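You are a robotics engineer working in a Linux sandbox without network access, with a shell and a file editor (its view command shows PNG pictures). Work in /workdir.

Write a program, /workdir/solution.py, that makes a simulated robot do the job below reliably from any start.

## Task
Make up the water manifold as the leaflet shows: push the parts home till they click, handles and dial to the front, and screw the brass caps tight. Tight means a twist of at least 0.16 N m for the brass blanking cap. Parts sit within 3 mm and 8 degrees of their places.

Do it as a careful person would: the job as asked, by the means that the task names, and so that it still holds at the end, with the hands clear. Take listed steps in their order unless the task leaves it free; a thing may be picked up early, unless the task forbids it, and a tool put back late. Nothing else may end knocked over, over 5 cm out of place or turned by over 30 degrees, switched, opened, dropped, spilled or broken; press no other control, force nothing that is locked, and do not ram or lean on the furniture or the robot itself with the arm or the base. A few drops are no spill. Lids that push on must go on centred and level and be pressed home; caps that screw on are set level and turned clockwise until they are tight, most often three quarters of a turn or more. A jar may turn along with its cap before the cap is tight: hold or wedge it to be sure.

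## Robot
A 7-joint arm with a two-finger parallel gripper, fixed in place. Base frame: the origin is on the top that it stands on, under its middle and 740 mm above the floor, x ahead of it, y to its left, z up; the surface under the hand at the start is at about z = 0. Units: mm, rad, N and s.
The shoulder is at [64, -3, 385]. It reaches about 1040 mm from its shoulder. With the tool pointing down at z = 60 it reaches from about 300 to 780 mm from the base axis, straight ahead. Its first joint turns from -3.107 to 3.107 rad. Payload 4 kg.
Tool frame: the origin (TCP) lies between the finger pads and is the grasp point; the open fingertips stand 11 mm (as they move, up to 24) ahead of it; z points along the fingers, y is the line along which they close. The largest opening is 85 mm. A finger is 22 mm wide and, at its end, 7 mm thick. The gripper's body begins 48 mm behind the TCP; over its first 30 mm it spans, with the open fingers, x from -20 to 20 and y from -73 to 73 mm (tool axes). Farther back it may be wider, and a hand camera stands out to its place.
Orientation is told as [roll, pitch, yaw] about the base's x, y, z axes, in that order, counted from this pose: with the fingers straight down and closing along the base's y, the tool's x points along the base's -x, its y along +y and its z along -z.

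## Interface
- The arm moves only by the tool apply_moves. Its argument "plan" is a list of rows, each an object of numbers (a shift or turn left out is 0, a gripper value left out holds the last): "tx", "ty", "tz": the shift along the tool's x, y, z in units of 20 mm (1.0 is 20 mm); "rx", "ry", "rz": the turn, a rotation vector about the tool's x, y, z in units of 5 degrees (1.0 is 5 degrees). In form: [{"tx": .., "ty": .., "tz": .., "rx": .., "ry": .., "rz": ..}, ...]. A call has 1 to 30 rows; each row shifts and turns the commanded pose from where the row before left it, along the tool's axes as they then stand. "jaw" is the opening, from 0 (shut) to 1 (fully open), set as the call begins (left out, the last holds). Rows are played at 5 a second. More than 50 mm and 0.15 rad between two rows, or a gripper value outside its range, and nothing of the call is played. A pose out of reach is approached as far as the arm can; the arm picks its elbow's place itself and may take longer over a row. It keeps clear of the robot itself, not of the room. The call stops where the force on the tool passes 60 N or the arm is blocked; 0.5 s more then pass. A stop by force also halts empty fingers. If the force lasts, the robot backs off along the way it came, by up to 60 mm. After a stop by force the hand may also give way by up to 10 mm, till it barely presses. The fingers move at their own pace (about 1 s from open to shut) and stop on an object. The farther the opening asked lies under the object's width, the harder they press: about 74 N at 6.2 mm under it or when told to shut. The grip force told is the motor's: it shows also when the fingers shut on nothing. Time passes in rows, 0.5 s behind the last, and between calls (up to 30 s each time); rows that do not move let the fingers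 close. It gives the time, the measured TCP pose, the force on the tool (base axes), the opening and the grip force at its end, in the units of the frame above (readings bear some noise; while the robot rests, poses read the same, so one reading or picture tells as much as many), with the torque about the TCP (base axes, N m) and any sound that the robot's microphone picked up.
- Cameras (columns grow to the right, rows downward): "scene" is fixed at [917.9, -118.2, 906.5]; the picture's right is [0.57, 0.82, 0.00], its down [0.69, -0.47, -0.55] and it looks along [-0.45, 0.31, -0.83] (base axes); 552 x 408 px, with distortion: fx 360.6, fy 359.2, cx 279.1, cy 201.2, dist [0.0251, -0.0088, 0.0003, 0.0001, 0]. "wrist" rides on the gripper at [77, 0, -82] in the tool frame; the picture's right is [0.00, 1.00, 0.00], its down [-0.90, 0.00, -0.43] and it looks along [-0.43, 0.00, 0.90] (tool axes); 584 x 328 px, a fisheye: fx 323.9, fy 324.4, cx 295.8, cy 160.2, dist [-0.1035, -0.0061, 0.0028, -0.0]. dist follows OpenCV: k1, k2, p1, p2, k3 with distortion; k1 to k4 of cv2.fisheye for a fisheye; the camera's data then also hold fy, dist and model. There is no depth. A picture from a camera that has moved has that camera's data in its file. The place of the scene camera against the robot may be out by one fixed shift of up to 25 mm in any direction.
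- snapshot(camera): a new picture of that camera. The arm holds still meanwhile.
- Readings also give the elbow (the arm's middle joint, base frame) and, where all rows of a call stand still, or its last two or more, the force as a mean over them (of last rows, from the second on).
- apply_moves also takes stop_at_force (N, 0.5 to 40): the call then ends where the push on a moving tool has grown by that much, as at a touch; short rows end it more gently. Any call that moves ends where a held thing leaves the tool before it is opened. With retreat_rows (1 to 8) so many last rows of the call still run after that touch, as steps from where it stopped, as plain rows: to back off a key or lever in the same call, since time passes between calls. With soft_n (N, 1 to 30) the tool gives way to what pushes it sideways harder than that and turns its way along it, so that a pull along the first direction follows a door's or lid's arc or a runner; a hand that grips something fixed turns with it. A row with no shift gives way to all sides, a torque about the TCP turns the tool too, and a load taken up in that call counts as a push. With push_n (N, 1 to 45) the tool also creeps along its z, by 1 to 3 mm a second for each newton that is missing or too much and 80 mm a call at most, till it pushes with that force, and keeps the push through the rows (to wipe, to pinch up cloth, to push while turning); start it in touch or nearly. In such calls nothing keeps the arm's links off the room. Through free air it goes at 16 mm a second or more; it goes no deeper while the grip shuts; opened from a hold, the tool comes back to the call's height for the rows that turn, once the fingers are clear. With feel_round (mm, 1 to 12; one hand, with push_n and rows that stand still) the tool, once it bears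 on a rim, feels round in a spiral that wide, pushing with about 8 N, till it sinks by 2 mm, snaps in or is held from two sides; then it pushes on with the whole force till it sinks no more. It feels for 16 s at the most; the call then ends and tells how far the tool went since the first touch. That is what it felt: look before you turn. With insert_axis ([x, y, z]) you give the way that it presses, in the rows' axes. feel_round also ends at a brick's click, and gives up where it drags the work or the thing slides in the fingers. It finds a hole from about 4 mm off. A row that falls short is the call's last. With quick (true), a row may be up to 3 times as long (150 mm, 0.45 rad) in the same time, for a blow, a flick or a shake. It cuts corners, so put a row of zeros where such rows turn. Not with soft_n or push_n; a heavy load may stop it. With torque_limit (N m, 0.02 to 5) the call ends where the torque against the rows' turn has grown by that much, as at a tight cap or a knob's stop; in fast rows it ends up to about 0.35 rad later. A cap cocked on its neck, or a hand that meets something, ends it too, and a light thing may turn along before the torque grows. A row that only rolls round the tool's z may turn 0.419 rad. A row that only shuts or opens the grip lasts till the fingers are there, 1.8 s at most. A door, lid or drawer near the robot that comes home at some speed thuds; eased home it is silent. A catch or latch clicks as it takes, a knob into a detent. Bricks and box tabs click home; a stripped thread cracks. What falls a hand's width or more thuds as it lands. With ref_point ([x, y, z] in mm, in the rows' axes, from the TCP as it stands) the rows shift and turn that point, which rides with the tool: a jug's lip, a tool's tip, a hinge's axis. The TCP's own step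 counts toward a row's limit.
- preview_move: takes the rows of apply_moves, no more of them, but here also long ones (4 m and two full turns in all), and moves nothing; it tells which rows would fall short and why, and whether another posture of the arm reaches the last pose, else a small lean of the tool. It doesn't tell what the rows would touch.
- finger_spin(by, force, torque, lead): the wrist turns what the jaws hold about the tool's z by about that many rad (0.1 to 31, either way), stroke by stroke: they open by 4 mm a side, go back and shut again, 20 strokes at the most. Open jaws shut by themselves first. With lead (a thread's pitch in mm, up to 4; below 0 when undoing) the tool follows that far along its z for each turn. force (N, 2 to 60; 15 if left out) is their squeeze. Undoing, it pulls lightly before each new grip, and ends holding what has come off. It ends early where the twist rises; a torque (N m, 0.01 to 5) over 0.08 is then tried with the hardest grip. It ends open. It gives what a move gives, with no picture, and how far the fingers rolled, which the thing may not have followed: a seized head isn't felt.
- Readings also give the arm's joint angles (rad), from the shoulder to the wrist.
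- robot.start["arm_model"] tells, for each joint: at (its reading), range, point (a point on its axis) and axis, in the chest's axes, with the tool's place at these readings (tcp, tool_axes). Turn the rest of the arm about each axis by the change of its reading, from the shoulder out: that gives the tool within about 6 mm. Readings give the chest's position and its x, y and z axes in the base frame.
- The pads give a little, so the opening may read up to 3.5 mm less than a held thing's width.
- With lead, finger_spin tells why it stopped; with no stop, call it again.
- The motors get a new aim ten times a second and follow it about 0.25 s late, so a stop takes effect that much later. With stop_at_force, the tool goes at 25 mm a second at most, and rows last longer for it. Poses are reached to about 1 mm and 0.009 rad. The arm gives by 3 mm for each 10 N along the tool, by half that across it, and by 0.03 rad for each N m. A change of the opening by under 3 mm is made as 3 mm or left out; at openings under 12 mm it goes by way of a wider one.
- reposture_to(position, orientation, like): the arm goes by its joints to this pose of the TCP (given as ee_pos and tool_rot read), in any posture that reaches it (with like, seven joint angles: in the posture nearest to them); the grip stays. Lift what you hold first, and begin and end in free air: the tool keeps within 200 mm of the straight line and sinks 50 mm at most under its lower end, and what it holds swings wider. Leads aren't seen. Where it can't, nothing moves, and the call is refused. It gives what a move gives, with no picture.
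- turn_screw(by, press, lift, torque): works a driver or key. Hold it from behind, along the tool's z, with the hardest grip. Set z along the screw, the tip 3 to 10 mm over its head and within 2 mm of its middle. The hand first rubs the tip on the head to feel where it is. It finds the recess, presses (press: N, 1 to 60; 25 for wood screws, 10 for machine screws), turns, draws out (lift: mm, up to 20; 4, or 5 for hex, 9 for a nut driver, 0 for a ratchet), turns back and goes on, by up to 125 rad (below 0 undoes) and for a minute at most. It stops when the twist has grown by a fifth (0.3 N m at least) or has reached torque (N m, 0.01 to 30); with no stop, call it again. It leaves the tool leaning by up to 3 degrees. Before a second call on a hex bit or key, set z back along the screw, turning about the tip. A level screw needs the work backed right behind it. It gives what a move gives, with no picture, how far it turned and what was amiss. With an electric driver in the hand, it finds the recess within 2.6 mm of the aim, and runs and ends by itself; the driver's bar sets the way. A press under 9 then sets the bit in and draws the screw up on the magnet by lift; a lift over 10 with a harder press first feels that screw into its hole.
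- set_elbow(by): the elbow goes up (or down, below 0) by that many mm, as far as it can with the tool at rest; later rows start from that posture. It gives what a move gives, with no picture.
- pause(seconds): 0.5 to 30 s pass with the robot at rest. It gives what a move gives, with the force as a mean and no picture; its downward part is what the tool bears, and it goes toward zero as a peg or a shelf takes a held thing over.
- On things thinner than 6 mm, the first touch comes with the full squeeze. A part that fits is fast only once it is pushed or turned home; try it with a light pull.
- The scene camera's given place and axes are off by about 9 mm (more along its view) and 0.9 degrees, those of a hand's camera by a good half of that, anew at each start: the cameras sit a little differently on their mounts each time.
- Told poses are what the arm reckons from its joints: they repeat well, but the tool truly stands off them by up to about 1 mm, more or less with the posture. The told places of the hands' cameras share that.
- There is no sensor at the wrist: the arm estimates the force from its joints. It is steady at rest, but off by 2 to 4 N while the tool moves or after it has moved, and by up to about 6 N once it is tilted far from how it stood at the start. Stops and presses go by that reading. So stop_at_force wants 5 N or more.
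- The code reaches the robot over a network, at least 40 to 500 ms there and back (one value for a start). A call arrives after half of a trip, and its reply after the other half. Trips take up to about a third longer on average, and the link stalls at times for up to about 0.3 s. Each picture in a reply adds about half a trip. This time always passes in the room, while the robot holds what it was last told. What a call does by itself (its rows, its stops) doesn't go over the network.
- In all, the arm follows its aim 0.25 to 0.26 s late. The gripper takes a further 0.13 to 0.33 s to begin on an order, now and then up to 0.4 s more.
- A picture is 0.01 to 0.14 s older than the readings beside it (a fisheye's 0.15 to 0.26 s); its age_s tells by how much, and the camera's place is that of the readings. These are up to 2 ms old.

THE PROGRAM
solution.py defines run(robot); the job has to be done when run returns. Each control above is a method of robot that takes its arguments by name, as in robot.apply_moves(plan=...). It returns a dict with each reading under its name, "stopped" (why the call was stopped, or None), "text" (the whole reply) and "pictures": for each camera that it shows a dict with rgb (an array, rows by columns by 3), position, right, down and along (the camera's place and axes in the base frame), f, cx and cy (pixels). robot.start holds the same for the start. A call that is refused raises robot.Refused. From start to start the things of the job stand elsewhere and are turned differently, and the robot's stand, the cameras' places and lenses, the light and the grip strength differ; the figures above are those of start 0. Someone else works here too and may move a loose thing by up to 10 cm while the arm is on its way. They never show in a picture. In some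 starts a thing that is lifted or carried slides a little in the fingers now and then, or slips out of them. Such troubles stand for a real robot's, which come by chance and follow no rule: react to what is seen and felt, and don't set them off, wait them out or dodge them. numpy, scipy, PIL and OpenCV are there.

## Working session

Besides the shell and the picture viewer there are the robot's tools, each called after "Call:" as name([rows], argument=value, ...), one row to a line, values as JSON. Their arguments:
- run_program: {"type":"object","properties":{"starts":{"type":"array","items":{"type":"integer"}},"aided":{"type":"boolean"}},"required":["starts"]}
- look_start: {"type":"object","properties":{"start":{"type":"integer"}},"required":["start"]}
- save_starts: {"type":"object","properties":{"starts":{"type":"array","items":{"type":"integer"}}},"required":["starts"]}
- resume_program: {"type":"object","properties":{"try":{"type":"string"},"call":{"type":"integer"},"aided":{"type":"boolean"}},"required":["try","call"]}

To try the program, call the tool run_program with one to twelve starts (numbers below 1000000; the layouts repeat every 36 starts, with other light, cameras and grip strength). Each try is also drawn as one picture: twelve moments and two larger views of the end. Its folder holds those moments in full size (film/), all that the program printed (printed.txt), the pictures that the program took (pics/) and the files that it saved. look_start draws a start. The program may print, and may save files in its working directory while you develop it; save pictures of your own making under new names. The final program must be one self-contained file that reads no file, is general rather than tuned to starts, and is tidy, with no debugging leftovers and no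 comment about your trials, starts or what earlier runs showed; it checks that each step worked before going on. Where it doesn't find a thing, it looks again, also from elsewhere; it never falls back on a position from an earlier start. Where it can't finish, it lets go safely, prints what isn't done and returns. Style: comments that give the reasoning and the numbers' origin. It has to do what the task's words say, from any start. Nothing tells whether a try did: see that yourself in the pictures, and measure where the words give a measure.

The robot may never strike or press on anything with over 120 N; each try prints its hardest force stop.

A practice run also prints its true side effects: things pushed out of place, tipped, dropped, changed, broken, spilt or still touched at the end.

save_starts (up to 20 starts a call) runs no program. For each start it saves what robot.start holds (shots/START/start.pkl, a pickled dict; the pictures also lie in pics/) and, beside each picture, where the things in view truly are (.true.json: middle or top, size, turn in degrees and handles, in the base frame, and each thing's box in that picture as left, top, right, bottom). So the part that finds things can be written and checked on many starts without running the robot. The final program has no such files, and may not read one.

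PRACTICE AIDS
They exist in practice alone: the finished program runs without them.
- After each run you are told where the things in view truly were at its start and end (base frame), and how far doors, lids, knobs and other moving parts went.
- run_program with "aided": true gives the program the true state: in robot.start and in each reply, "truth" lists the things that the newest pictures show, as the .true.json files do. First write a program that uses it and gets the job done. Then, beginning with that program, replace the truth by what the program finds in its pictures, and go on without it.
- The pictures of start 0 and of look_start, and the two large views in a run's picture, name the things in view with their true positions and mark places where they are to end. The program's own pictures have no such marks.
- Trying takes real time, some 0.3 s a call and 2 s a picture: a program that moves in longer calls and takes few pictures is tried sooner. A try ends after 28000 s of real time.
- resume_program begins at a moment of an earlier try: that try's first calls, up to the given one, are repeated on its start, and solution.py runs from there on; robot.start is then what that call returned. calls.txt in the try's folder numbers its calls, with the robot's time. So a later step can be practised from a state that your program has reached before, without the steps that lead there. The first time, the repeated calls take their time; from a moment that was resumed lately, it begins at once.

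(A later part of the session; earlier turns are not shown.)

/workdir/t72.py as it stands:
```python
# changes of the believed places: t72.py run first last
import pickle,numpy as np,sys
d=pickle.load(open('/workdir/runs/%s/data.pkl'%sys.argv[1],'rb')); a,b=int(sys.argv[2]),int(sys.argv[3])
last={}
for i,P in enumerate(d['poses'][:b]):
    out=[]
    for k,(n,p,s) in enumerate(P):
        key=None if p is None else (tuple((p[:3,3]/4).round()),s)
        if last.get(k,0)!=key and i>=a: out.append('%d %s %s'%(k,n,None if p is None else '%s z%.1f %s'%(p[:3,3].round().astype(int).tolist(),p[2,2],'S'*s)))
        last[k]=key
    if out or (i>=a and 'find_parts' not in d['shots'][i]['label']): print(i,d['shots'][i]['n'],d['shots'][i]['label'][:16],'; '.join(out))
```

Call:
run_program(starts=[212,213,214,215,216,217,218,219,220,221,222,223])

```text
start 212: the program did not end by itself; ended at 67 s after 27 calls; force stops 0; side effects: none; picture: runs/063_start212/film.png
truly, at the start (base frame, mm): long copper pipe middle [298.0, 20.0, 54.0], turned -90.0 degrees; short copper pipe middle [298.0, -124.0, 39.0], turned -90.0 degrees; long copper pipe middle [298.0, -28.0, 54.0], turned -90.0 degrees; short copper pipe middle [298.0, -76.0, 39.0], turned -90.0 degrees; blue service valve middle [198.0, -547.0, 14.0], turned 143.0 degrees; red service valve middle [60.0, -464.0, 14.0], turned 29.0 degrees; green service valve middle [63.0, -636.0, 14.0], turned -38.0 degrees; brass blanking cap middle [300.0, -531.0, 9.0], turned -58.0 degrees; brass blanking cap middle [292.0, -640.0, 9.0], turned 49.0 degrees; brass blanking cap middle [155.0, -702.0, 9.0], turned 83.0 degrees; straight coupler middle [314.0, -301.0, 13.0], turned -156.0 degrees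; test gauge middle [425.0, -38.0, 12.0], turned 126.0 degrees
truly, at the end (base frame, mm): long copper pipe middle [298.0, 20.0, 54.0], turned -90.0 degrees; short copper pipe middle [298.0, -124.0, 39.0], turned -90.0 degrees; long copper pipe middle [298.0, -28.0, 54.0], turned -90.0 degrees; short copper pipe middle [298.0, -76.0, 39.0], turned -90.0 degrees; blue service valve middle [198.0, -547.0, 14.0], turned 143.0 degrees; red service valve middle [60.0, -464.0, 14.0], turned 29.0 degrees; green service valve middle [63.0, -636.0, 14.0], turned -38.0 degrees; brass blanking cap middle [300.0, -531.0, 9.0], turned -58.0 degrees; brass blanking cap middle [292.0, -640.0, 9.0], turned 49.0 degrees; brass blanking cap middle [155.0, -702.0, 9.0], turned 83.0 degrees; straight coupler middle [314.0, -301.0, 13.0], turned -156.0 degrees; test gauge middle [425.0, -38.0, 12.0], turned 126.0 degrees; manifold leaflet middle [492.0, -382.0, 133.0], turned -98.0 degrees

start 213: the program ran to its end; ended at 8294 s after 1912 calls; force stops 0; side effects: none; picture: runs/063_start213/film.png
truly, at the start (base frame, mm): long copper pipe middle [298.0, 20.0, 54.0], turned -90.0 degrees; short copper pipe middle [298.0, -124.0, 39.0], turned -90.0 degrees; long copper pipe middle [298.0, -28.0, 54.0], turned -90.0 degrees; short copper pipe middle [298.0, -76.0, 39.0], turned -90.0 degrees; blue service valve middle [170.0, -818.0, 14.0], turned 144.0 degrees; red service valve middle [92.0, -529.0, 14.0], turned 175.0 degrees; green service valve middle [463.0, -592.0, 14.0], turned -162.0 degrees; brass blanking cap middle [287.0, -549.0, 9.0], turned -52.0 degrees; brass blanking cap middle [353.0, -627.0, 9.0], turned -118.0 degrees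; brass blanking cap middle [232.0, -736.0, 9.0], turned -84.0 degrees; straight coupler middle [368.0, 51.0, 13.0], turned 13.0 degrees; test gauge middle [381.0, 154.0, 12.0], turned 64.0 degrees; manifold leaflet middle [456.0, -293.0, 133.0], turned -95.0 degrees
truly, at the end (base frame, mm): green service valve middle [463.0, -592.0, 14.0], turned -162.0 degrees; brass blanking cap middle [232.0, -736.0, 9.0], turned -84.0 degrees; straight coupler middle [439.0, -12.0, 13.0], turned -153.0 degrees; test gauge middle [381.0, 154.0, 12.0], turned 64.0 degrees
0.62, -0.59] [-1.41, -1.32, -1.88, 2.26, -0.98, 0.65, -0.56]
#505 rows instead of a swing [-1.43, -1.27, -1.93, 2.26, -0.92, 0.59, -0.61] [-1.41, -1.3, -1.9, 2.26, -0.96, 0.62, -0.57]
#507 rows instead of a swing [-1.43, -1.28, -1.92, 2.26, -0.92, 0.6, -0.61] [-1.39, -1.34, -1.87, 2.26, -0.99, 0.65, -0.54]
#512 rows instead of a swing [-1.43, -1.26, -1.96, 2.26, -0.88, 0.56, -0.65] [-1.41, -1.27, -1.95, 2.26, -0.89, 0.57, -0.63]
#514 rows instead of a swing [-1.43, -1.25, -1.97, 2.26, -0.86, 0.55, -0.66] [-1.4, -1.29, -1.94, 2.26, -0.9, 0.58, -0.62]
#517 rows instead of a swing [-1.43, -1.24, -1.99, 2.26, -0.84, 0.52, -0.69] [-1.4, -1.28, -1.96, 2.26, -0.88, 0.56, -0.64]
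#519 rows instead of a swing [-1.42, -1.25, -1.99, 2.26, -0.83, 0.53, -0.69] [-1.38, -1.32, -1.92, 2.26, -0.92, 0.6, -0.59]
#523 rows instead of a swing [-1.42, -1.24, -2.02, 2.26, -0.79, 0.5, -0.73] [-1.4, -1.27, -1.98, 2.26, -0.83, 0.54, -0.68]
#525 rows instead of a swing [-1.41, -1.25, -2.01, 2.26, -0.78, 0.51, -0.73] [-1.38, -1.31, -1.95, 2.26, -0.87, 0.57, -0.63]
#528 rows instead of a swing [-1.41, -1.24, -2.04, 2.26, -0.75, 0.49, -0.76] [-1.37, -1.31, -1.96, 2.26, -0.85, 0.56, -0.65]
#530 rows instead of a swing [-1.41, -1.24, -2.05, 2.26, -0.72, 0.48, -0.79] [-1.33, -1.37, -1.89, 2.26, -0.96, 0.64, -0.53]
#533 rows instead of a swing [-1.4, -1.24, -2.05, 2.26, -0.71, 0.48, -0.78] [-1.05, -0.97, -1.75, 2.26, -0.51, 0.48, -0.99]
#535 rows instead of a swing [-1.3, -0.63, -2.26, 2.26, 0.58, 0.47, -2.11] [-0.7, -0.69, -1.45, 2.26, -0.31, 0.49, -1.2]
#696 trouble: not to be seen: green valve
#762 rows instead of a swing [0.02, -0.22, -0.01, 2.12, -0.04, 1.06, 0.31] [-0.33, -0.2, -0.02, 2.11, -0.07, 1.07, 0.36]
#765 rows instead of a swing [-0.12, -0.21, 0.16, 2.11, -0.03, 1.07, 0.3] [-0.52, -0.19, 0.12, 2.1, -0.07, 1.07, 0.37]
#767 rows instead of a swing [-0.15, -0.22, 0.42, 2.11, 0.02, 1.07, 0.25] [-0.92, -0.18, 0.08, 2.09, -0.11, 1.08, 0.43]
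#769 rows instead of a swing [-0.18, -0.26, 0.65, 2.1, 0.08, 1.08, 0.18] [-0.95, -0.21, 0.33, 2.09, -0.05, 1.09, 0.37]
#770 rows instead of a swing [-0.25, -0.34, 0.8, 2.1, 0.18, 1.1, 0.06] [-1.72, -0.15, 0.0, 2.07, -0.19, 1.09, 0.57]
#897 trouble: not to be seen: green valve
#1136 trouble: not to be seen: green valve
#1349 trouble: not to be seen: green valve
#1536 trouble: not to be seen: green valve
#1719 trouble: not to be seen: green valve
#1911 trouble: not to be seen: green valve
#1912 not done: green valve, coupler, cap, cap, cap, gauge

start 214: the program ran to its end; ended at 2320 s after 795 calls; force stops 0; side effects: none; picture: runs/063_start214/film.png
truly, at the start (base frame, mm): long copper pipe middle [298.0, 20.0, 54.0], turned -90.0 degrees; short copper pipe middle [298.0, -124.0, 39.0], turned -90.0 degrees; long copper pipe middle [298.0, -28.0, 54.0], turned -90.0 degrees; short copper pipe middle [298.0, -76.0, 39.0], turned -90.0 degrees; blue service valve middle [342.0, -617.0, 14.0], turned -165.0 degrees; red service valve middle [434.0, -647.0, 14.0], turned -150.0 degrees; green service valve middle [89.0, -661.0, 14.0], turned 119.0 degrees; brass blanking cap middle [210.0, -563.0, 9.0], turned -125.0 degrees; brass blanking cap middle [134.0, -590.0, 9.0], turned -33.0 degrees; brass blanking cap middle [384.0, -731.0, 9.0], turned -149.0 degrees; straight coupler middle [87.0, -356.0, 13.0], turned 74.0 degrees; test gauge middle [429.0, 28.0, 12.0], turned 15.0 degrees; manifold leaflet middle [513.0, -288.0, 133.0], turned -95.0 degrees
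truly, at the end (base frame, mm): long copper pipe middle [213.0, -353.0, 97.0], turned -157.0 degrees; long copper pipe middle [213.0, -221.0, 97.0], turned -140.0 degrees; short copper pipe middle [213.0, -287.0, 82.0], turned -141.0 degrees; blue service valve middle [206.0, -221.0, 153.0], turned -89.0 degrees; red service valve middle [206.0, -287.0, 123.0], turned -92.0 degrees; green service valve middle [206.0, -353.0, 153.0], turned -92.0 degrees; brass blanking cap middle [213.0, -287.0, 154.0], turned 79.0 degrees; brass blanking cap middle [213.0, -353.0, 184.0], turned 27.0 degrees; straight coupler middle [213.0, -419.0, 117.0], turned -13.0 degrees; test gauge middle [213.0, -419.0, 167.0], turned -91.0 degrees; manifold leaflet middle [513.0, -288.0, 133.0], turned -95.0 degrees
#607 trouble: the jaws closed to 0 mm, which is not the cap
#795 DONE t=2319 cpu=283 pics=77

start 215: the program ran to its end; ended at 2586 s after 859 calls; force stops 0; side effects: none; picture: runs/063_start215/film.png
truly, at the start (base frame, mm): long copper pipe middle [720.0, 298.0, 54.0], turned -135.0 degrees; short copper pipe middle [618.0, 197.0, 39.0], turned -135.0 degrees; long copper pipe middle [686.0, 264.0, 54.0], turned -135.0 degrees; short copper pipe middle [652.0, 231.0, 39.0], turned -135.0 degrees; blue service valve middle [409.0, -55.0, 14.0], turned 84.0 degrees; red service valve middle [156.0, -67.0, 14.0], turned 105.0 degrees; green service valve middle [521.0, 88.0, 14.0], turned 101.0 degrees; brass blanking cap middle [320.0, -102.0, 9.0], turned -157.0 degrees; brass blanking cap middle [338.0, -234.0, 9.0], turned -128.0 degrees; brass blanking cap middle [198.0, -299.0, 9.0], turned 124.0 degrees; straight coupler middle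 [320.0, 187.0, 13.0], turned 32.0 degrees; test gauge middle [671.0, 180.0, 12.0], turned 133.0 degrees; manifold leaflet middle [654.0, -79.0, 133.0], turned -128.0 degrees
truly, at the end (base frame, mm): long copper pipe middle [396.0, 95.0, 97.0], turned -131.0 degrees; short copper pipe middle [349.0, 48.0, 82.0], turned -143.0 degrees; long copper pipe middle [489.0, 188.0, 97.0], turned -122.0 degrees; short copper pipe middle [443.0, 141.0, 82.0], turned -146.0 degrees; blue service valve middle [484.0, 193.0, 153.0], turned -134.0 degrees; red service valve middle [438.0, 146.0, 123.0], turned -134.0 degrees; green service valve middle [391.0, 100.0, 153.0], turned -135.0 degrees; brass blanking cap middle [443.0, 141.0, 154.0], turned 69.0 degrees; brass blanking cap middle [489.0, 188.0, 184.0], turned 118.0 degrees; brass blanking cap middle [396.0, 95.0, 184.0], turned 34.0 degrees; straight coupler middle [349.0, 48.0, 117.0], turned -102.0 degrees; test gauge middle [349.0, 48.0, 167.0], turned -135.0 degrees; manifold leaflet middle [654.0, -79.0, 133.0], turned -128.0 degrees
#449 trouble: the cap has slid in the fingers
#859 DONE t=2586 cpu=356 pics=79

start 216: the program ran to its end; ended at 2899 s after 955 calls; force stops 0; side effects: none; picture: runs/063_start216/film.png
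truly, at the start (base frame, mm): long copper pipe middle [80.0, 298.0, 54.0], turned 0.0 degrees; short copper pipe middle [224.0, 298.0, 39.0], turned 0.0 degrees; long copper pipe middle [128.0, 298.0, 54.0], turned 0.0 degrees; short copper pipe middle [176.0, 298.0, 39.0], turned 0.0 degrees; blue service valve middle [865.0, 140.0, 14.0], turned 128.0 degrees; red service valve middle [595.0, 397.0, 14.0], turned 78.0 degrees; green service valve middle [640.0, 94.0, 14.0], turned 176.0 degrees; brass blanking cap middle [621.0, 214.0, 9.0], turned 72.0 degrees; brass blanking cap middle [715.0, 202.0, 9.0], turned -107.0 degrees; brass blanking cap middle [736.0, 292.0, 9.0], turned -119.0 degrees; straight coupler middle [315.0, 359.0, 13.0], turned 130.0 degrees; test gauge middle [179.0, 182.0, 12.0], turned -95.0 degrees; manifold leaflet middle [322.0, 519.0, 133.0], turned -7.0 degrees
truly, at the end (base frame, mm): long copper pipe middle [321.0, 213.0, 97.0], turned -26.0 degrees; short copper pipe middle [519.0, 213.0, 82.0], turned -54.0 degrees; long copper pipe middle [453.0, 213.0, 97.0], turned -59.0 degrees; short copper pipe middle [387.0, 213.0, 82.0], turned -24.0 degrees; blue service valve middle [321.0, 206.0, 153.0], turned 0.0 degrees; red service valve middle [387.0, 206.0, 123.0], turned -2.0 degrees; green service valve middle [453.0, 206.0, 153.0], turned 0.0 degrees; brass blanking cap middle [387.0, 213.0, 154.0], turned -91.0 degrees; brass blanking cap middle [321.0, 213.0, 184.0], turned 76.0 degrees; brass blanking cap middle [453.0, 213.0, 184.0], turned 67.0 degrees; straight coupler middle [519.0, 213.0, 117.0], turned -83.0 degrees; test gauge middle [519.0, 213.0, 167.0], turned 0.0 degrees; manifold leaflet middle [322.0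, 519.0, 133.0], turned -7.0 degrees
#129 trouble: stopped in row 6: the held thing left the tool; the commanded pose is now the measured one
#350 trouble: stopped in row 6: the held thing left the tool; the commanded pose is now the measured one
#538 trouble: the held thing left the tool; the commanded pose is now the measured one
#610 trouble: the held thing left the tool; the commanded pose is now the measured one
#955 DONE t=2898 cpu=325 pics=102

start 217: the program ran to its end; ended at 2561 s after 785 calls; force stops 0; side effects: none; picture: runs/063_start217/film.png
truly, at the start (base frame, mm): long copper pipe middle [649.0, 228.0, 54.0], turned -135.0 degrees; short copper pipe middle [547.0, 126.0, 39.0], turned -135.0 degrees; long copper pipe middle [615.0, 194.0, 54.0], turned -135.0 degrees; short copper pipe middle [581.0, 160.0, 39.0], turned -135.0 degrees; blue service valve middle [215.0, 39.0, 14.0], turned 169.0 degrees; red service valve middle [227.0, -255.0, 14.0], turned 114.0 degrees; green service valve middle [307.0, 194.0, 14.0], turned -91.0 degrees; brass blanking cap middle [162.0, -110.0, 9.0], turned -170.0 degrees; brass blanking cap middle [87.0, -145.0, 9.0], turned 35.0 degrees; brass blanking cap middle [17.0, -266.0, 9.0], turned -155.0 degrees; straight coupler middle [497.0, 23.0, 13.0], turned -19.0 degrees; test gauge middle [746.0, 147.0, 12.0], turned -7.0 degrees
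truly, at the end (base frame, mm): long copper pipe middle [419.0, 117.0, 97.0], turned -144.0 degrees; short copper pipe middle [372.0, 71.0, 82.0], turned -127.0 degrees; long copper pipe middle [325.0, 24.0, 97.0], turned -157.0 degrees; short copper pipe middle [279.0, -23.0, 82.0], turned 144.0 degrees; blue service valve middle [414.0, 122.0, 153.0], turned -135.0 degrees; red service valve middle [367.0, 76.0, 123.0], turned -136.0 degrees; green service valve middle [320.0, 29.0, 153.0], turned -135.0 degrees; brass blanking cap middle [372.0, 71.0, 154.0], turned 67.0 degrees; brass blanking cap middle [419.0, 117.0, 184.0], turned -42.0 degrees; brass blanking cap middle [325.0, 24.0, 184.0], turned 113.0 degrees; straight coupler middle [279.0, -23.0, 117.0], turned -46.0 degrees; test gauge middle [279.0, -23.0, 167.0], turned -135.0 degrees; manifold leaflet middle [548.0, -128.0, 133.0], turned -135.0 degrees
#785 DONE t=2560 cpu=285 pics=72

start 218: the program ran to its end; ended at 2549 s after 878 calls; force stops 0; side effects: none; picture: runs/063_start218/film.png
truly, at the start (base frame, mm): long copper pipe middle [298.0, 620.0, 54.0], turned -90.0 degrees; short copper pipe middle [298.0, 476.0, 39.0], turned -90.0 degrees; long copper pipe middle [298.0, 572.0, 54.0], turned -90.0 degrees; short copper pipe middle [298.0, 524.0, 39.0], turned -90.0 degrees; blue service valve middle [42.0, 351.0, 14.0], turned -177.0 degrees; red service valve middle [390.0, -199.0, 14.0], turned -84.0 degrees; green service valve middle [417.0, 80.0, 14.0], turned 122.0 degrees; brass blanking cap middle [242.0, 75.0, 9.0], turned -67.0 degrees; brass blanking cap middle [200.0, -87.0, 9.0], turned -124.0 degrees; brass blanking cap middle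 [361.0, -120.0, 9.0], turned 114.0 degrees; straight coupler middle [363.0, 267.0, 13.0], turned 151.0 degrees; test gauge middle [360.0, 453.0, 12.0], turned -12.0 degrees; manifold leaflet middle [533.0, 357.0, 133.0], turned -97.0 degrees
truly, at the end (base frame, mm): long copper pipe middle [213.0, 247.0, 97.0], turned -109.0 degrees; long copper pipe middle [213.0, 379.0, 97.0], turned -79.0 degrees; blue service valve middle [206.0, 379.0, 153.0], turned -90.0 degrees; red service valve middle [206.0, 313.0, 123.0], turned -91.0 degrees; green service valve middle [206.0, 247.0, 153.0], turned -91.0 degrees; brass blanking cap middle [213.0, 379.0, 184.0], turned -175.0 degrees; brass blanking cap middle [213.0, 247.0, 184.0], turned 158.0 degrees; brass blanking cap middle [213.0, 313.0, 154.0], turned 40.0 degrees; straight coupler middle [213.0, 181.0, 117.0], turned -56.0 degrees; test gauge middle [213.0, 181.0, 167.0], turned -88.0 degrees; manifold leaflet middle [533.0, 357.0, 133.0], turned -97.0 degrees
#168 trouble: the held thing left the tool; the commanded pose is now the measured one
#436 trouble: the held thing left the tool; the commanded pose is now the measured one
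#577 trouble: the jaws closed to 0 mm, which is not the cap
#878 DONE t=2549 cpu=334 pics=89

start 219: the program ran to its end; ended at 2236 s after 780 calls; force stops 0; side effects: none; picture: runs/063_start219/film.png
truly, at the start (base frame, mm): long copper pipe middle [770.0, 152.0, 54.0], turned -180.0 degrees; short copper pipe middle [626.0, 152.0, 39.0], turned -180.0 degrees; long copper pipe middle [722.0, 152.0, 54.0], turned -180.0 degrees; short copper pipe middle [674.0, 152.0, 39.0], turned -180.0 degrees; blue service valve middle [407.0, 406.0, 14.0], turned 66.0 degrees; red service valve middle [40.0, 293.0, 14.0], turned 2.0 degrees; green service valve middle [329.0, 473.0, 14.0], turned -89.0 degrees; brass blanking cap middle [203.0, 198.0, 9.0], turned 98.0 degrees; brass blanking cap middle [163.0, 86.0, 9.0], turned -49.0 degrees; brass blanking cap middle [174.0, 302.0, 9.0], turned -164.0 degrees; straight coupler middle [554.0, 372.0, 13.0], turned 46.0 degrees; test gauge middle [612.0, 94.0, 12.0], turned -103.0 degrees
truly, at the end (base frame, mm): long copper pipe middle [529.0, 237.0, 97.0], turned -169.0 degrees; short copper pipe middle [331.0, 237.0, 82.0], turned -144.0 degrees; long copper pipe middle [397.0, 237.0, 97.0], turned -155.0 degrees; short copper pipe middle [463.0, 237.0, 82.0], turned -157.0 degrees; blue service valve middle [529.0, 244.0, 153.0], turned 179.0 degrees; red service valve middle [463.0, 244.0, 123.0], turned 179.0 degrees; green service valve middle [397.0, 244.0, 153.0], turned -180.0 degrees; brass blanking cap middle [397.0, 237.0, 184.0], turned -106.0 degrees; brass blanking cap middle [463.0, 237.0, 154.0], turned 101.0 degrees; brass blanking cap middle [529.0, 237.0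, 184.0], turned -21.0 degrees; straight coupler middle [331.0, 237.0, 117.0], turned 103.0 degrees; test gauge middle [331.0, 237.0, 167.0], turned 180.0 degrees; manifold leaflet middle [396.0, -83.0, 133.0], turned 173.0 degrees
#722 trouble: stopped in row 6: the held thing left the tool; the commanded pose is now the measured one
#780 DONE t=2236 cpu=277 pics=72

start 220: the program ran to its end; ended at 2441 s after 846 calls; force stops 0; side effects: none; picture: runs/063_start220/film.png
truly, at the start (base frame, mm): long copper pipe middle [80.0, 298.0, 54.0], turned 0.0 degrees; short copper pipe middle [224.0, 298.0, 39.0], turned 0.0 degrees; long copper pipe middle [128.0, 298.0, 54.0], turned 0.0 degrees; short copper pipe middle [176.0, 298.0, 39.0], turned 0.0 degrees; blue service valve middle [524.0, 67.0, 14.0], turned 168.0 degrees; red service valve middle [801.0, 359.0, 14.0], turned -116.0 degrees; green service valve middle [795.0, 20.0, 14.0], turned -170.0 degrees; brass blanking cap middle [637.0, 198.0, 9.0], turned -156.0 degrees; brass blanking cap middle [641.0, 353.0, 9.0], turned 0.0 degrees; brass blanking cap middle [785.0, 165.0, 9.0], turned -20.0 degrees; straight coupler middle [394.0, 6.0, 13.0], turned 78.0 degrees; test gauge middle [-3.0, 332.0, 48.0], turned -50.0 degrees; manifold leaflet middle [382.0, 463.0, 133.0], turned 9.0 degrees
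truly, at the end (base frame, mm): long copper pipe middle [321.0, 213.0, 97.0], turned -18.0 degrees; long copper pipe middle [453.0, 213.0, 97.0], turned -47.0 degrees; short copper pipe middle [387.0, 213.0, 82.0], turned -15.0 degrees; blue service valve middle [321.0, 206.0, 153.0], turned 0.0 degrees; red service valve middle [387.0, 206.0, 123.0], turned 1.0 degrees; green service valve middle [453.0, 206.0, 153.0], turned 1.0 degrees; brass blanking cap middle [387.0, 213.0, 154.0], turned 50.0 degrees; brass blanking cap middle [321.0, 213.0, 184.0], turned -171.0 degrees; brass blanking cap middle [453.0, 213.0, 184.0], turned 168.0 degrees; straight coupler middle [519.0, 213.0, 117.0], turned -75.0 degrees; test gauge middle [519.0, 213.0, 167.0], turned 0.0 degrees; manifold leaflet middle [382.0, 463.0, 133.0], turned 9.0 degrees
#164 trouble: stopped in row 6: the held thing left the tool; the commanded pose is now the measured one
#244 trouble: the held thing left the tool; the commanded pose is now the measured one
#254 rows instead of a swing [0.96, 0.27, -0.29, 1.28, 0.28, 1.43, -0.88] [1.12, 0.14, -0.35, 1.34, 0.4, 1.4, -0.93]
#275 trouble: the jaws closed to 32 mm, which is not the red valve
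#353 trouble: the held thing left the tool; the commanded pose is now the measured one
#364 rows instead of a swing [0.98, 0.23, -0.32, 1.36, 0.39, 1.3, -0.93] [1.11, 0.14, -0.35, 1.34, 0.4, 1.4, -0.93]
#846 DONE t=2441 cpu=326 pics=86

start 221: the program ran to its end; ended at 3248 s after 1135 calls; force stops 0; side effects: none; picture: runs/063_start221/film.png
truly, at the start (base frame, mm): long copper pipe middle [298.0, 20.0, 54.0], turned -90.0 degrees; short copper pipe middle [298.0, -124.0, 39.0], turned -90.0 degrees; long copper pipe middle [298.0, -28.0, 54.0], turned -90.0 degrees; short copper pipe middle [298.0, -76.0, 39.0], turned -90.0 degrees; blue service valve middle [76.0, -340.0, 14.0], turned -13.0 degrees; red service valve middle [84.0, -565.0, 14.0], turned -72.0 degrees; green service valve middle [102.0, -464.0, 14.0], turned -168.0 degrees; brass blanking cap middle [247.0, -565.0, 9.0], turned -121.0 degrees; brass blanking cap middle [320.0, -628.0, 9.0], turned -62.0 degrees; brass blanking cap middle [355.0, -736.0, 9.0], turned -104.0 degrees; straight coupler middle [342.0, -91.0, 13.0], turned -15.0 degrees; test gauge middle [471.0, -41.0, 12.0], turned -40.0 degrees
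truly, at the end (base frame, mm): long copper pipe middle [213.0, -221.0, 97.0], turned -155.0 degrees; long copper pipe middle [213.0, -353.0, 97.0], turned 176.0 degrees; short copper pipe middle [213.0, -287.0, 82.0], turned -113.0 degrees; blue service valve middle [206.0, -221.0, 153.0], turned -89.0 degrees; red service valve middle [206.0, -287.0, 123.0], turned -88.0 degrees; green service valve middle [206.0, -353.0, 153.0], turned -90.0 degrees; brass blanking cap middle [213.0, -287.0, 154.0], turned -56.0 degrees; brass blanking cap middle [213.0, -221.0, 184.0], turned 138.0 degrees; brass blanking cap middle [213.0, -353.0, 184.0], turned 79.0 degrees; straight coupler middle [213.0, -419.0, 117.0], turned -11.0 degrees; test gauge middle [213.0, -419.0, 167.0], turned -88.0 degrees; manifold leaflet middle [501.0, -344.0, 133.0], turned -87.0 degrees
#102 trouble: the held thing left the tool; the commanded pose is now the measured one
#427 trouble: the held thing left the tool; the commanded pose is now the measured one
#468 trouble: the coupler does not go onto its seat
#557 trouble: the held thing left the tool; the commanded pose is now the measured one
#584 push cap [ 384. -166.   31.] [ 365. -212.   31.]
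#665 trouble: stopped in row 5: the held thing left the tool; the commanded pose is now the measured one
#712 trouble: the cap has slid in the fingers
#1135 DONE t=3248 cpu=454 pics=132

start 222: the program ran to its end; ended at 2377 s after 807 calls; force stops 0; side effects: none; picture: runs/063_start222/film.png
truly, at the start (base frame, mm): long copper pipe middle [267.0, 154.0, 54.0], turned -45.0 degrees; short copper pipe middle [369.0, 52.0, 39.0], turned -45.0 degrees; long copper pipe middle [301.0, 120.0, 54.0], turned -45.0 degrees; short copper pipe middle [335.0, 86.0, 39.0], turned -45.0 degrees; blue service valve middle [539.0, -472.0, 14.0], turned -30.0 degrees; red service valve middle [517.0, -342.0, 14.0], turned -140.0 degrees; green service valve middle [769.0, -185.0, 14.0], turned 168.0 degrees; brass blanking cap middle [610.0, -177.0, 9.0], turned 15.0 degrees; brass blanking cap middle [693.0, -213.0, 9.0], turned 36.0 degrees; brass blanking cap middle [819.0, -367.0, 9.0], turned -15.0 degrees; straight coupler middle [365.0, 151.0, 13.0], turned -73.0 degrees; test gauge middle [477.0, -72.0, 17.0], turned 86.0 degrees; manifold leaflet middle [603.0, 125.0, 133.0], turned -46.0 degrees
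truly, at the end (base frame, mm): long copper pipe middle [378.0, -76.0, 97.0], turned -99.0 degrees; long copper pipe middle [471.0, -170.0, 97.0], turned -99.0 degrees; short copper pipe middle [424.0, -123.0, 82.0], turned -78.0 degrees; blue service valve middle [373.0, -81.0, 153.0], turned -44.0 degrees; red service valve middle [419.0, -128.0, 123.0], turned -46.0 degrees; green service valve middle [466.0, -174.0, 153.0], turned -46.0 degrees; brass blanking cap middle [424.0, -123.0, 154.0], turned 177.0 degrees; brass blanking cap middle [378.0, -76.0, 184.0], turned -126.0 degrees; brass blanking cap middle [471.0, -170.0, 184.0], turned 145.0 degrees; straight coupler middle [518.0, -216.0, 117.0], turned -119.0 degrees; test gauge middle [518.0, -216.0, 167.0], turned -44.0 degrees; manifold leaflet middle [603.0, 125.0, 133.0], turned -46.0 degrees
#807 DONE t=2376 cpu=307 pics=72

start 223: the program ran to its end; ended at 2603 s after 790 calls; force stops 0; side effects: none; picture: runs/063_start223/film.png
truly, at the start (base frame, mm): long copper pipe middle [80.0, 298.0, 54.0], turned 0.0 degrees; short copper pipe middle [224.0, 298.0, 39.0], turned 0.0 degrees; long copper pipe middle [128.0, 298.0, 54.0], turned 0.0 degrees; short copper pipe middle [176.0, 298.0, 39.0], turned 0.0 degrees; blue service valve middle [389.0, 84.0, 14.0], turned 102.0 degrees; red service valve middle [575.0, 131.0, 14.0], turned -107.0 degrees; green service valve middle [499.0, 55.0, 14.0], turned -1.0 degrees; brass blanking cap middle [607.0, 338.0, 9.0], turned -166.0 degrees; brass blanking cap middle [782.0, 285.0, 9.0], turned 27.0 degrees; brass blanking cap middle [802.0, 161.0, 9.0], turned 66.0 degrees; straight coupler middle [260.0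, 140.0, 13.0], turned 71.0 degrees; test gauge middle [357.0, 337.0, 12.0], turned 26.0 degrees; manifold leaflet middle [385.0, 520.0, 133.0], turned 0.0 degrees
truly, at the end (base frame, mm): long copper pipe middle [453.0, 213.0, 97.0], turned -34.0 degrees; long copper pipe middle [321.0, 213.0, 97.0], turned -43.0 degrees; short copper pipe middle [387.0, 213.0, 82.0], turned -28.0 degrees; blue service valve middle [321.0, 206.0, 153.0], turned 1.0 degrees; red service valve middle [387.0, 206.0, 123.0], turned 3.0 degrees; green service valve middle [453.0, 206.0, 153.0], turned 0.0 degrees; brass blanking cap middle [387.0, 213.0, 154.0], turned 12.0 degrees; brass blanking cap middle [453.0, 213.0, 184.0], turned -86.0 degrees; straight coupler middle [519.0, 213.0, 117.0], turned -29.0 degrees; test gauge middle [519.0, 213.0, 167.0], turned -3.0 degrees; manifold leaflet middle [385.0, 520.0, 133.0], turned 0.0 degrees
#790 DONE t=2602 cpu=329 pics=73
```

```bash
cd /workdir; ls runs/063_start212; cat runs/063_start212/printed.txt | tail; tail -8 runs/063_start212/log.txt | cut -c1-250; tail -3 runs/063_start212/calls.txt | cut -c1-200; dmesg 2>/dev/null | tail -5; cat /sys/fs/cgroup/memory.max /sys/fs/cgroup/memory.peak /sys/fs/cgroup/memory.events 2>/dev/null; cat lc.sh; cat lg.sh
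```

```text
calls.txt
film
film.png
log.txt
pics
printed.txt
solution.py
#20 snapshot 5 survey/logged
#21 52.0 reposture_to {'position': [192.17910607182532, -329.90465078016786, 207.30315540140947], 'orientation': [0.07548122723373675, 0.006175853169027912, 0.17040847048926883], 'like': [-1.200131223468279, 0.45482102178056705, 0.0, 2.02287357920332
#22 53.1 pause {'seconds': 0.5} p=[192.2, -329.6, 206.9] F=[1.1, -1.1, 0.6] w=85.3 q=[-1.2, 0.5, 0.1, 2.0, -0.1, 0.7, -1.7]  
#23 snapshot 6 survey/logged
#24 62.9 reposture_to {'position': [334.4881262689145, -175.0171080059252, 212.6147965296359], 'orientation': [0.24655824220024458, 0.12980228508142133, 1.130417492162798], 'like': [-0.4276046743016755, 0.49681699162685655, 0.0295, 1.9649047035357283
#25 65.6 reposture_to {'position': [376.45933683281817, 2.269939352148114, 232.9549286236142], 'orientation': [0.4427368274873337, 0.24046418579281226, 2.084204291533547], 'like': [0.301790651396649, 0.5416339832537131, 0.0, 1.9048094070714567, 0.340
#26 66.7 pause {'seconds': 0.5} p=[376.4, 2.7, 233.0] F=[-0.1, -1.7, -0.2] w=85.3 q=[0.3, 0.5, 0.0, 1.9, 0.3, 1.1, -1.6]  
#27 snapshot 7 look_aslant/logged
25 65.6 s reposture_to
26 66.7 s pause
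27 66.8 s snapshot
#!/bin/sh
# compact call log: lc.sh RUN FROM TO
python - "$@" <<'P'
import sys,re,glob
f=glob.glob('/workdir/runs/%s*/log.txt'%sys.argv[1])[0]; a,b=int(sys.argv[2]),int(sys.argv[3]); n=0
for l in open(f,errors='ignore'):
    m=re.match(r'#(\d+) ',l)
    if m: n=int(m[1])
    if a<=n<=b and ' pause ' not in l and 'swing refused' not in l:
        l=re.sub(r"reposture_to \{.*?\}",'swing',l.rstrip()); l=l.replace('apply_moves','mv').replace("'stop_at_force': ",'sf').replace('/logged','')
        l=re.sub(r"\{'jaw': (\d\.\d\d?)\d*\}",r'jaw\1',l); l=re.sub(r'(-?\d+)\.\d(?=[,\]].*F=)',r'\1',l); l=l.replace(', ',',')
        if 'q' not in sys.argv[4:]: l=re.sub(r' q=\[.*?\]','',l)
        print(l[:150])
P
#!/bin/sh
# the program's own prints of runs
for d in /workdir/runs/$1*; do echo "== $d"; grep -a '^>>' $d/log.txt | cut -c4-${2:-170}; done
```

```bash
cd /workdir; grep -n ">>" runs/063_start213/log.txt | grep -v "rows instead" | cut -c1-200 | head -40; grep -n "rows instead" runs/063_start213/log.txt | head -5 | cut -c1-200
```

```text
67:>>   press long pipe: lean 0 1.4/[-1, 1, 8] 1.4/[0, 1, 13] 1.2/[0, 2, 21] -0.0/[-2, 1, 26] [0. 0.] snap
97:>>   press short pipe: lean 0 1.6/[0, 0, 7] 1.5/[0, 1, 12] 1.4/[0, 2, 20] 0.1/[-3, 3, 25] [ 0.3 -0.7] snap
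130:>>   press long pipe: lean 0 1.6/[-1, -2, 7] 1.7/[0, -2, 10] 1.4/[0, 0, 17] 1.5/[-1, 1, 23] 1.4/[0, 3, 28] 1.4/[0, 4, 34] 1.3/[0, 4, 41] 0.3/[0, 8, 44] [ 0.2 -0.7] snap
160:>>   press short pipe: lean 0 1.7/[0, 0, 8] 1.6/[0, 1, 12] 1.6/[-1, 2, 18] 1.3/[0, 2, 24] 0.8/[0, 2, 27] [ 0.1 -1.3] snap
209:>>   front blue valve: 4.4 colour 0.77 edge 0.80
215:>>   width 24.8
223:>>   front blue valve: 0.0 colour 0.78 edge 0.84
233:>>   press blue valve: lean 0 1.7/[0, 2, 8] 1.5/[-2, 2, 12] 1.4/[-2, 1, 20] 1.3/[-2, 1, 26] 0.4/[-1, 1, 31] [-0.4 -0.5] snap
239:>>   front blue valve: 0.5 colour 0.87 edge 0.79
265:>>   front red valve: -74.0 colour 0.86 edge 0.79
271:>>   width 24.8
280:>>   front red valve: 2.1 colour 0.79 edge 0.59
289:>>   press red valve: lean 0 1.5/[0, 2, 8] 1.4/[0, 1, 12] 1.3/[0, 1, 19] 0.4/[-2, 2, 24] [0.2 0.1] snap
295:>>   front red valve: 0.8 colour 0.80 edge 0.59
447:>> trouble: not to be seen: green valve
696:>> trouble: not to be seen: green valve
897:>> trouble: not to be seen: green valve
1137:>> trouble: not to be seen: green valve
1351:>> trouble: not to be seen: green valve
1539:>> trouble: not to be seen: green valve
1723:>> trouble: not to be seen: green valve
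1916:>> trouble: not to be seen: green valve
1918:>> not done: green valve, coupler, cap, cap, cap, gauge
473:>> rows instead of a swing [-1.33, -0.16, 0.03, 2.08, 0.12, 1.11, -0.4] [-1.04, -0.18, 0.03, 2.1, 0.17, 1.13, -0.54]
475:>> rows instead of a swing [-1.54, -0.18, -0.39, 2.09, 0.09, 1.12, -0.42] [-1.13, -0.2, -0.29, 2.12, 0.16, 1.15, -0.58]
477:>> rows instead of a swing [-1.87, -0.32, -0.79, 2.11, -0.05, 1.13, -0.25] [-0.71, -0.23, -0.19, 2.15, 0.22, 1.18, -0.74]
479:>> rows instead of a swing [-1.74, -0.41, -0.83, 2.13, -0.09, 1.15, -0.22] [-0.82, -0.34, -0.42, 2.17, 0.13, 1.19, -0.64]
481:>> rows instead of a swing [-1.56, -0.56, -0.72, 2.16, -0.18, 1.21, -0.08] [0.11, -0.27, 0.0, 2.2, 0.36, 1.23, -1.06]
```

```bash
cd /workdir; export OMP_NUM_THREADS=1 OPENBLAS_NUM_THREADS=1; ./lc.sh 063_start213 275 345 q; python t72.py 063_start213 0 60 | head -40
```

```text
#275 744.5 mv2  p=[213,-287,182] F=[0.1,0.6,18.2] w=0.0 q=[-1.1,0.4,0.0,2.2,-0.0,0.5,0.1]
#276 745.8 mv2  p=[213,-287,181] F=[-1.5,1.7,22.3] w=0.0 q=[-1.1,0.4,0.0,2.2,-0.0,0.5,0.1] snap
>>   press red valve: lean 0 1.5/[0,2,8] 1.4/[0,1,12] 1.3/[0,1,19] 0.4/[-2,2,24] [0.2 0.1] snap
#277 747.7 mv5  p=[213,-287,214] F=[1.3,0.2,-2.2] w=0.0 q=[-1.1,0.3,0.0,2.2,-0.0,0.6,0.1]
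#278 750.7 mv1 jaw1.0 p=[213,-286,214] F=[1.3,0.2,-2.0] w=85.2 q=[-1.1,0.3,0.0,2.2,-0.0,0.6,0.1]
#279 752.5 swing p=[195,-285,241] F=[0.8,-0.1,-0.6] w=85.2 q=[-1.2,0.2,0.0,2.4,-0.2,0.4,0.2]
#281 snapshot 30 looks_at_seat
>>   front red valve: 0.8 colour 0.80 edge 0.59
#282 766.0 swing p=[277,-218,223] F=[-1.0,-0.2,-0.6] w=85.2 q=[-0.7,0.2,0.0,2.3,0.1,0.5,-0.5]
#283 769.3 swing p=[331,-135,176] F=[-0.2,0.0,-1.9] w=85.2 q=[-0.3,0.4,0.0,2.3,0.4,0.4,-1.3]
#284 773.6 swing p=[360,83,136] F=[-0.3,0.1,-0.4] w=85.2 q=[0.9,0.7,0.3,2.3,0.6,0.4,-2.4]
#286 snapshot 31 look_aslant
#287 784.8 swing p=[333,116,114] F=[0.8,0.5,1.5] w=85.2 q=[1.1,0.9,0.0,2.2,1.1,0.8,-2.6]
#289 snapshot 32 look_aslant
#290 808.4 swing p=[380,31,139] F=[0.0,-0.6,-0.7] w=85.2 q=[0.1,0.6,0.0,2.2,-0.1,0.4,-1.6]
#292 snapshot 33 look_aslant
#293 843.2 swing p=[246,181,396] F=[0.4,-1.9,-0.2] w=85.2 q=[0.8,-0.2,-0.4,2.1,0.4,1.1,-1.5]
#295 snapshot 34 find_parts
#296 858.5 swing p=[171,120,388] F=[-0.8,-1.3,1.4] w=85.2 q=[0.9,-0.2,-0.4,2.2,0.2,1.4,-1.4]
#298 snapshot 35 find_parts
#299 879.5 swing p=[549,220,395] F=[0.7,-0.2,0.7] w=85.2 q=[0.7,0.5,0.0,1.3,0.5,1.3,-1.6]
#301 snapshot 36 find_parts
#302 907.0 swing p=[45,435,305] F=[0.3,0.8,-1.1] w=85.2 q=[1.3,0.8,-0.4,1.3,-0.0,1.6,0.6]
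#304 snapshot 37 find_parts
#305 927.1 swing p=[355,272,340] F=[-0.5,0.4,-1.7] w=85.2 q=[0.4,0.5,-0.3,1.4,-0.1,1.5,0.7]
#306 930.3 swing p=[419,-41,366] F=[-0.2,-0.8,-1.9] w=85.2 q=[-0.4,0.3,-0.2,1.6,-0.1,1.4,0.8]
#307 933.6 swing p=[239,-264,384] F=[-0.5,0.5,-0.6] w=85.2 q=[-1.1,0.1,0.0,1.8,-0.2,1.3,0.9]
#308 936.7 swing p=[-11,-266,391] F=[-0.8,-0.1,-0.5] w=85.2 q=[-2.0,-0.1,0.1,2.0,-0.2,1.2,0.9]
#310 snapshot 38 find_parts
#311 959.6 swing p=[238,-368,401] F=[0.0,-0.5,0.2] w=85.2 q=[-1.3,0.1,-0.0,1.8,-0.3,1.0,0.9]
#312 962.8 swing p=[555,-212,395] F=[0.4,-0.4,1.0] w=85.2 q=[-0.6,0.3,-0.0,1.6,-0.4,0.9,0.9]
#314 snapshot 39 find_parts
#315 987.2 swing p=[221,-447,395] F=[-0.2,-0.7,0.5] w=85.2 q=[-1.4,0.2,0.0,1.7,-0.5,1.0,1.2]
#317 snapshot 40 find_parts
#318 1005.4 swing p=[-11,-335,304] F=[0.8,-0.4,-0.7] w=85.2 q=[-1.9,0.6,0.0,1.6,-0.1,1.5,1.0]
#320 snapshot 41 find_parts
#321 1039.9 swing p=[344,-90,367] F=[0.1,0.4,-1.5] w=85.2 q=[-0.6,0.1,-0.0,1.9,-0.3,1.3,1.2]
#322 1044.4 swing p=[155,237,395] F=[0.1,-0.4,-2.3] w=85.2 q=[0.7,-0.3,-0.0,2.2,-0.5,1.1,1.5]
#324 snapshot 42 find_parts
#325 1063.0 swing p=[297,47,360] F=[0.1,0.4,-1.0] w=85.2 q=[0.0,-0.1,0.1,2.1,-0.2,1.2,0.8]
#326 1066.2 swing p=[224,-182,331] F=[-0.6,-0.8,-1.9] w=85.2 q=[-0.8,0.2,0.0,2.0,-0.0,1.3,0.1]
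#327 1069.3 swing p=[-18,-261,309] F=[0.0,-1.2,-1.6] w=85.2 q=[-1.6,0.4,0.0,1.9,0.2,1.4,-0.6]
#328 1072.3 swing p=[-243,-105,291] F=[-0.1,-0.6,-0.3] w=85.2 q=[-2.3,0.6,0.1,1.7,0.4,1.4,-1.3]
#330 snapshot 43 find_parts
#331 1098.3 swing p=[-3,-488,311] F=[-0.6,-0.2,-2.0] w=85.2 q=[-1.4,0.6,0.1,1.4,0.4,1.3,-1.2]
#332 1101.8 swing p=[563,-411,395] F=[-0.1,0.4,-0.6] w=85.2 q=[-0.5,0.7,0.0,1.0,0.4,1.2,-1.1]
#334 snapshot 44 find_parts
#335 1122.9 swing p=[50,-483,395] F=[0.3,-0.6,-2.5] w=85.2 q=[-1.3,0.2,0.1,1.7,0.4,0.9,-1.1]
#337 snapshot 45 find_parts
#338 1144.5 swing p=[523,63,302] F=[-0.5,-0.7,-0.9] w=85.2 q=[-0.0,0.6,-0.3,1.5,0.2,1.3,-0.2]
#339 1149.9 swing p=[-62,440,298] F=[-0.8,1.0,-2.5] w=85.2 q=[1.3,0.9,-0.7,1.2,0.0,1.6,0.6]
#341 snapshot 46 find_parts
#342 1185.0 swing p=[248,356,255] F=[0.2,-0.6,-3.1] w=85.2 q=[0.4,0.7,-0.4,1.7,-0.4,1.1,1.4]
#343 1188.6 swing p=[387,20,215] F=[-0.3,-0.2,0.5] w=85.2 q=[-0.4,0.4,-0.0,2.3,-0.8,0.6,2.3]
#345 snapshot 47 find_parts
0 4 find_manifold/lo 0 stand [0, 0, 0] z1.0 ; 1 manifold None; 2 rack None; 3 leaflet None; 4 long pipe None; 5 short pipe None; 6 long pipe None; 7 short pipe None; 8 blue valve None; 9 red valve None; 10 green valve None; 11 coupler None; 12 cap None; 13 cap None; 14 cap None; 15 gauge None
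1 7 find_manifold/lo 
2 10 find_manifold/lo 1 manifold [212, -311, 0] z1.0 
3 13 find_leaflet/log 1 manifold [217, -318, 0] z1.0 ; 2 rack [217, -318, 0] z1.0 
4 16 survey/logged 3 leaflet [460, -291, 0] z1.0 
5 19 survey/logged 
6 22 survey/logged 
7 26 look_aslant/logg 1 manifold [213, -320, 0] z1.0 ; 2 rack [213, -320, 0] z1.0 ; 3 leaflet [460, -254, 0] z1.0 
8 30 find_parts/logge 4 long pipe [299, -28, 6] z1.0 ; 5 short pipe [298, -124, 6] z1.0 ; 6 long pipe [298, 20, 6] z1.0 ; 7 short pipe [298, -76, 6] z1.0 ; 8 blue valve [183, -788, 14] z0.0 ; 9 red valve [89, -494, 14] z0.0 ; 10 green valve [381, 27, 46] z-0.5 ; 12 cap [287, -549, 0] z1.0 ; 13 cap [353, -626, 0] z1.0 ; 14 cap [231, -738, 0] z1.0 ; 15 gauge [339, 172, 12] z0.0 
11 42 look_aslant/logg 11 coupler [463, -617, 14] z0.0 
12 46 pick/logged 
13 71 look_aslant/logg 4 long pipe [213, -221, 49] z1.0 S
14 75 pick/logged 5 short pipe [299, -124, 6] z1.0 
15 100 look_aslant/logg 5 short pipe [213, -287, 49] z1.0 S
16 104 pick/logged 
17 132 look_aslant/logg 6 long pipe [213, -353, 49] z1.0 S
18 136 pick/logged 
19 161 look_aslant/logg 7 short pipe [213, -419, 49] z1.0 S
20 164 pick/logged 
21 181 look_aslant/logg 8 blue valve [109, -710, 14] z0.0 
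22 186 pick/logged 8 blue valve [109, -711, 14] z0.0 
23 204 looks_at_seat/lo 8 blue valve [213, -221, 119] z1.0 S
24 216 looks_at_seat/lo 
25 230 looks_at_seat/lo 
26 233 look_aslant/logg 
27 237 pick/logged 9 red valve [88, -495, 14] z0.0 
28 255 looks_at_seat/lo 9 red valve [213, -287, 89] z1.0 S
29 268 looks_at_seat/lo 
30 281 looks_at_seat/lo 
31 286 look_aslant/logg 
32 289 look_aslant/logg 
33 292 look_aslant/logg 
34 295 find_parts/logge 10 green valve None
```

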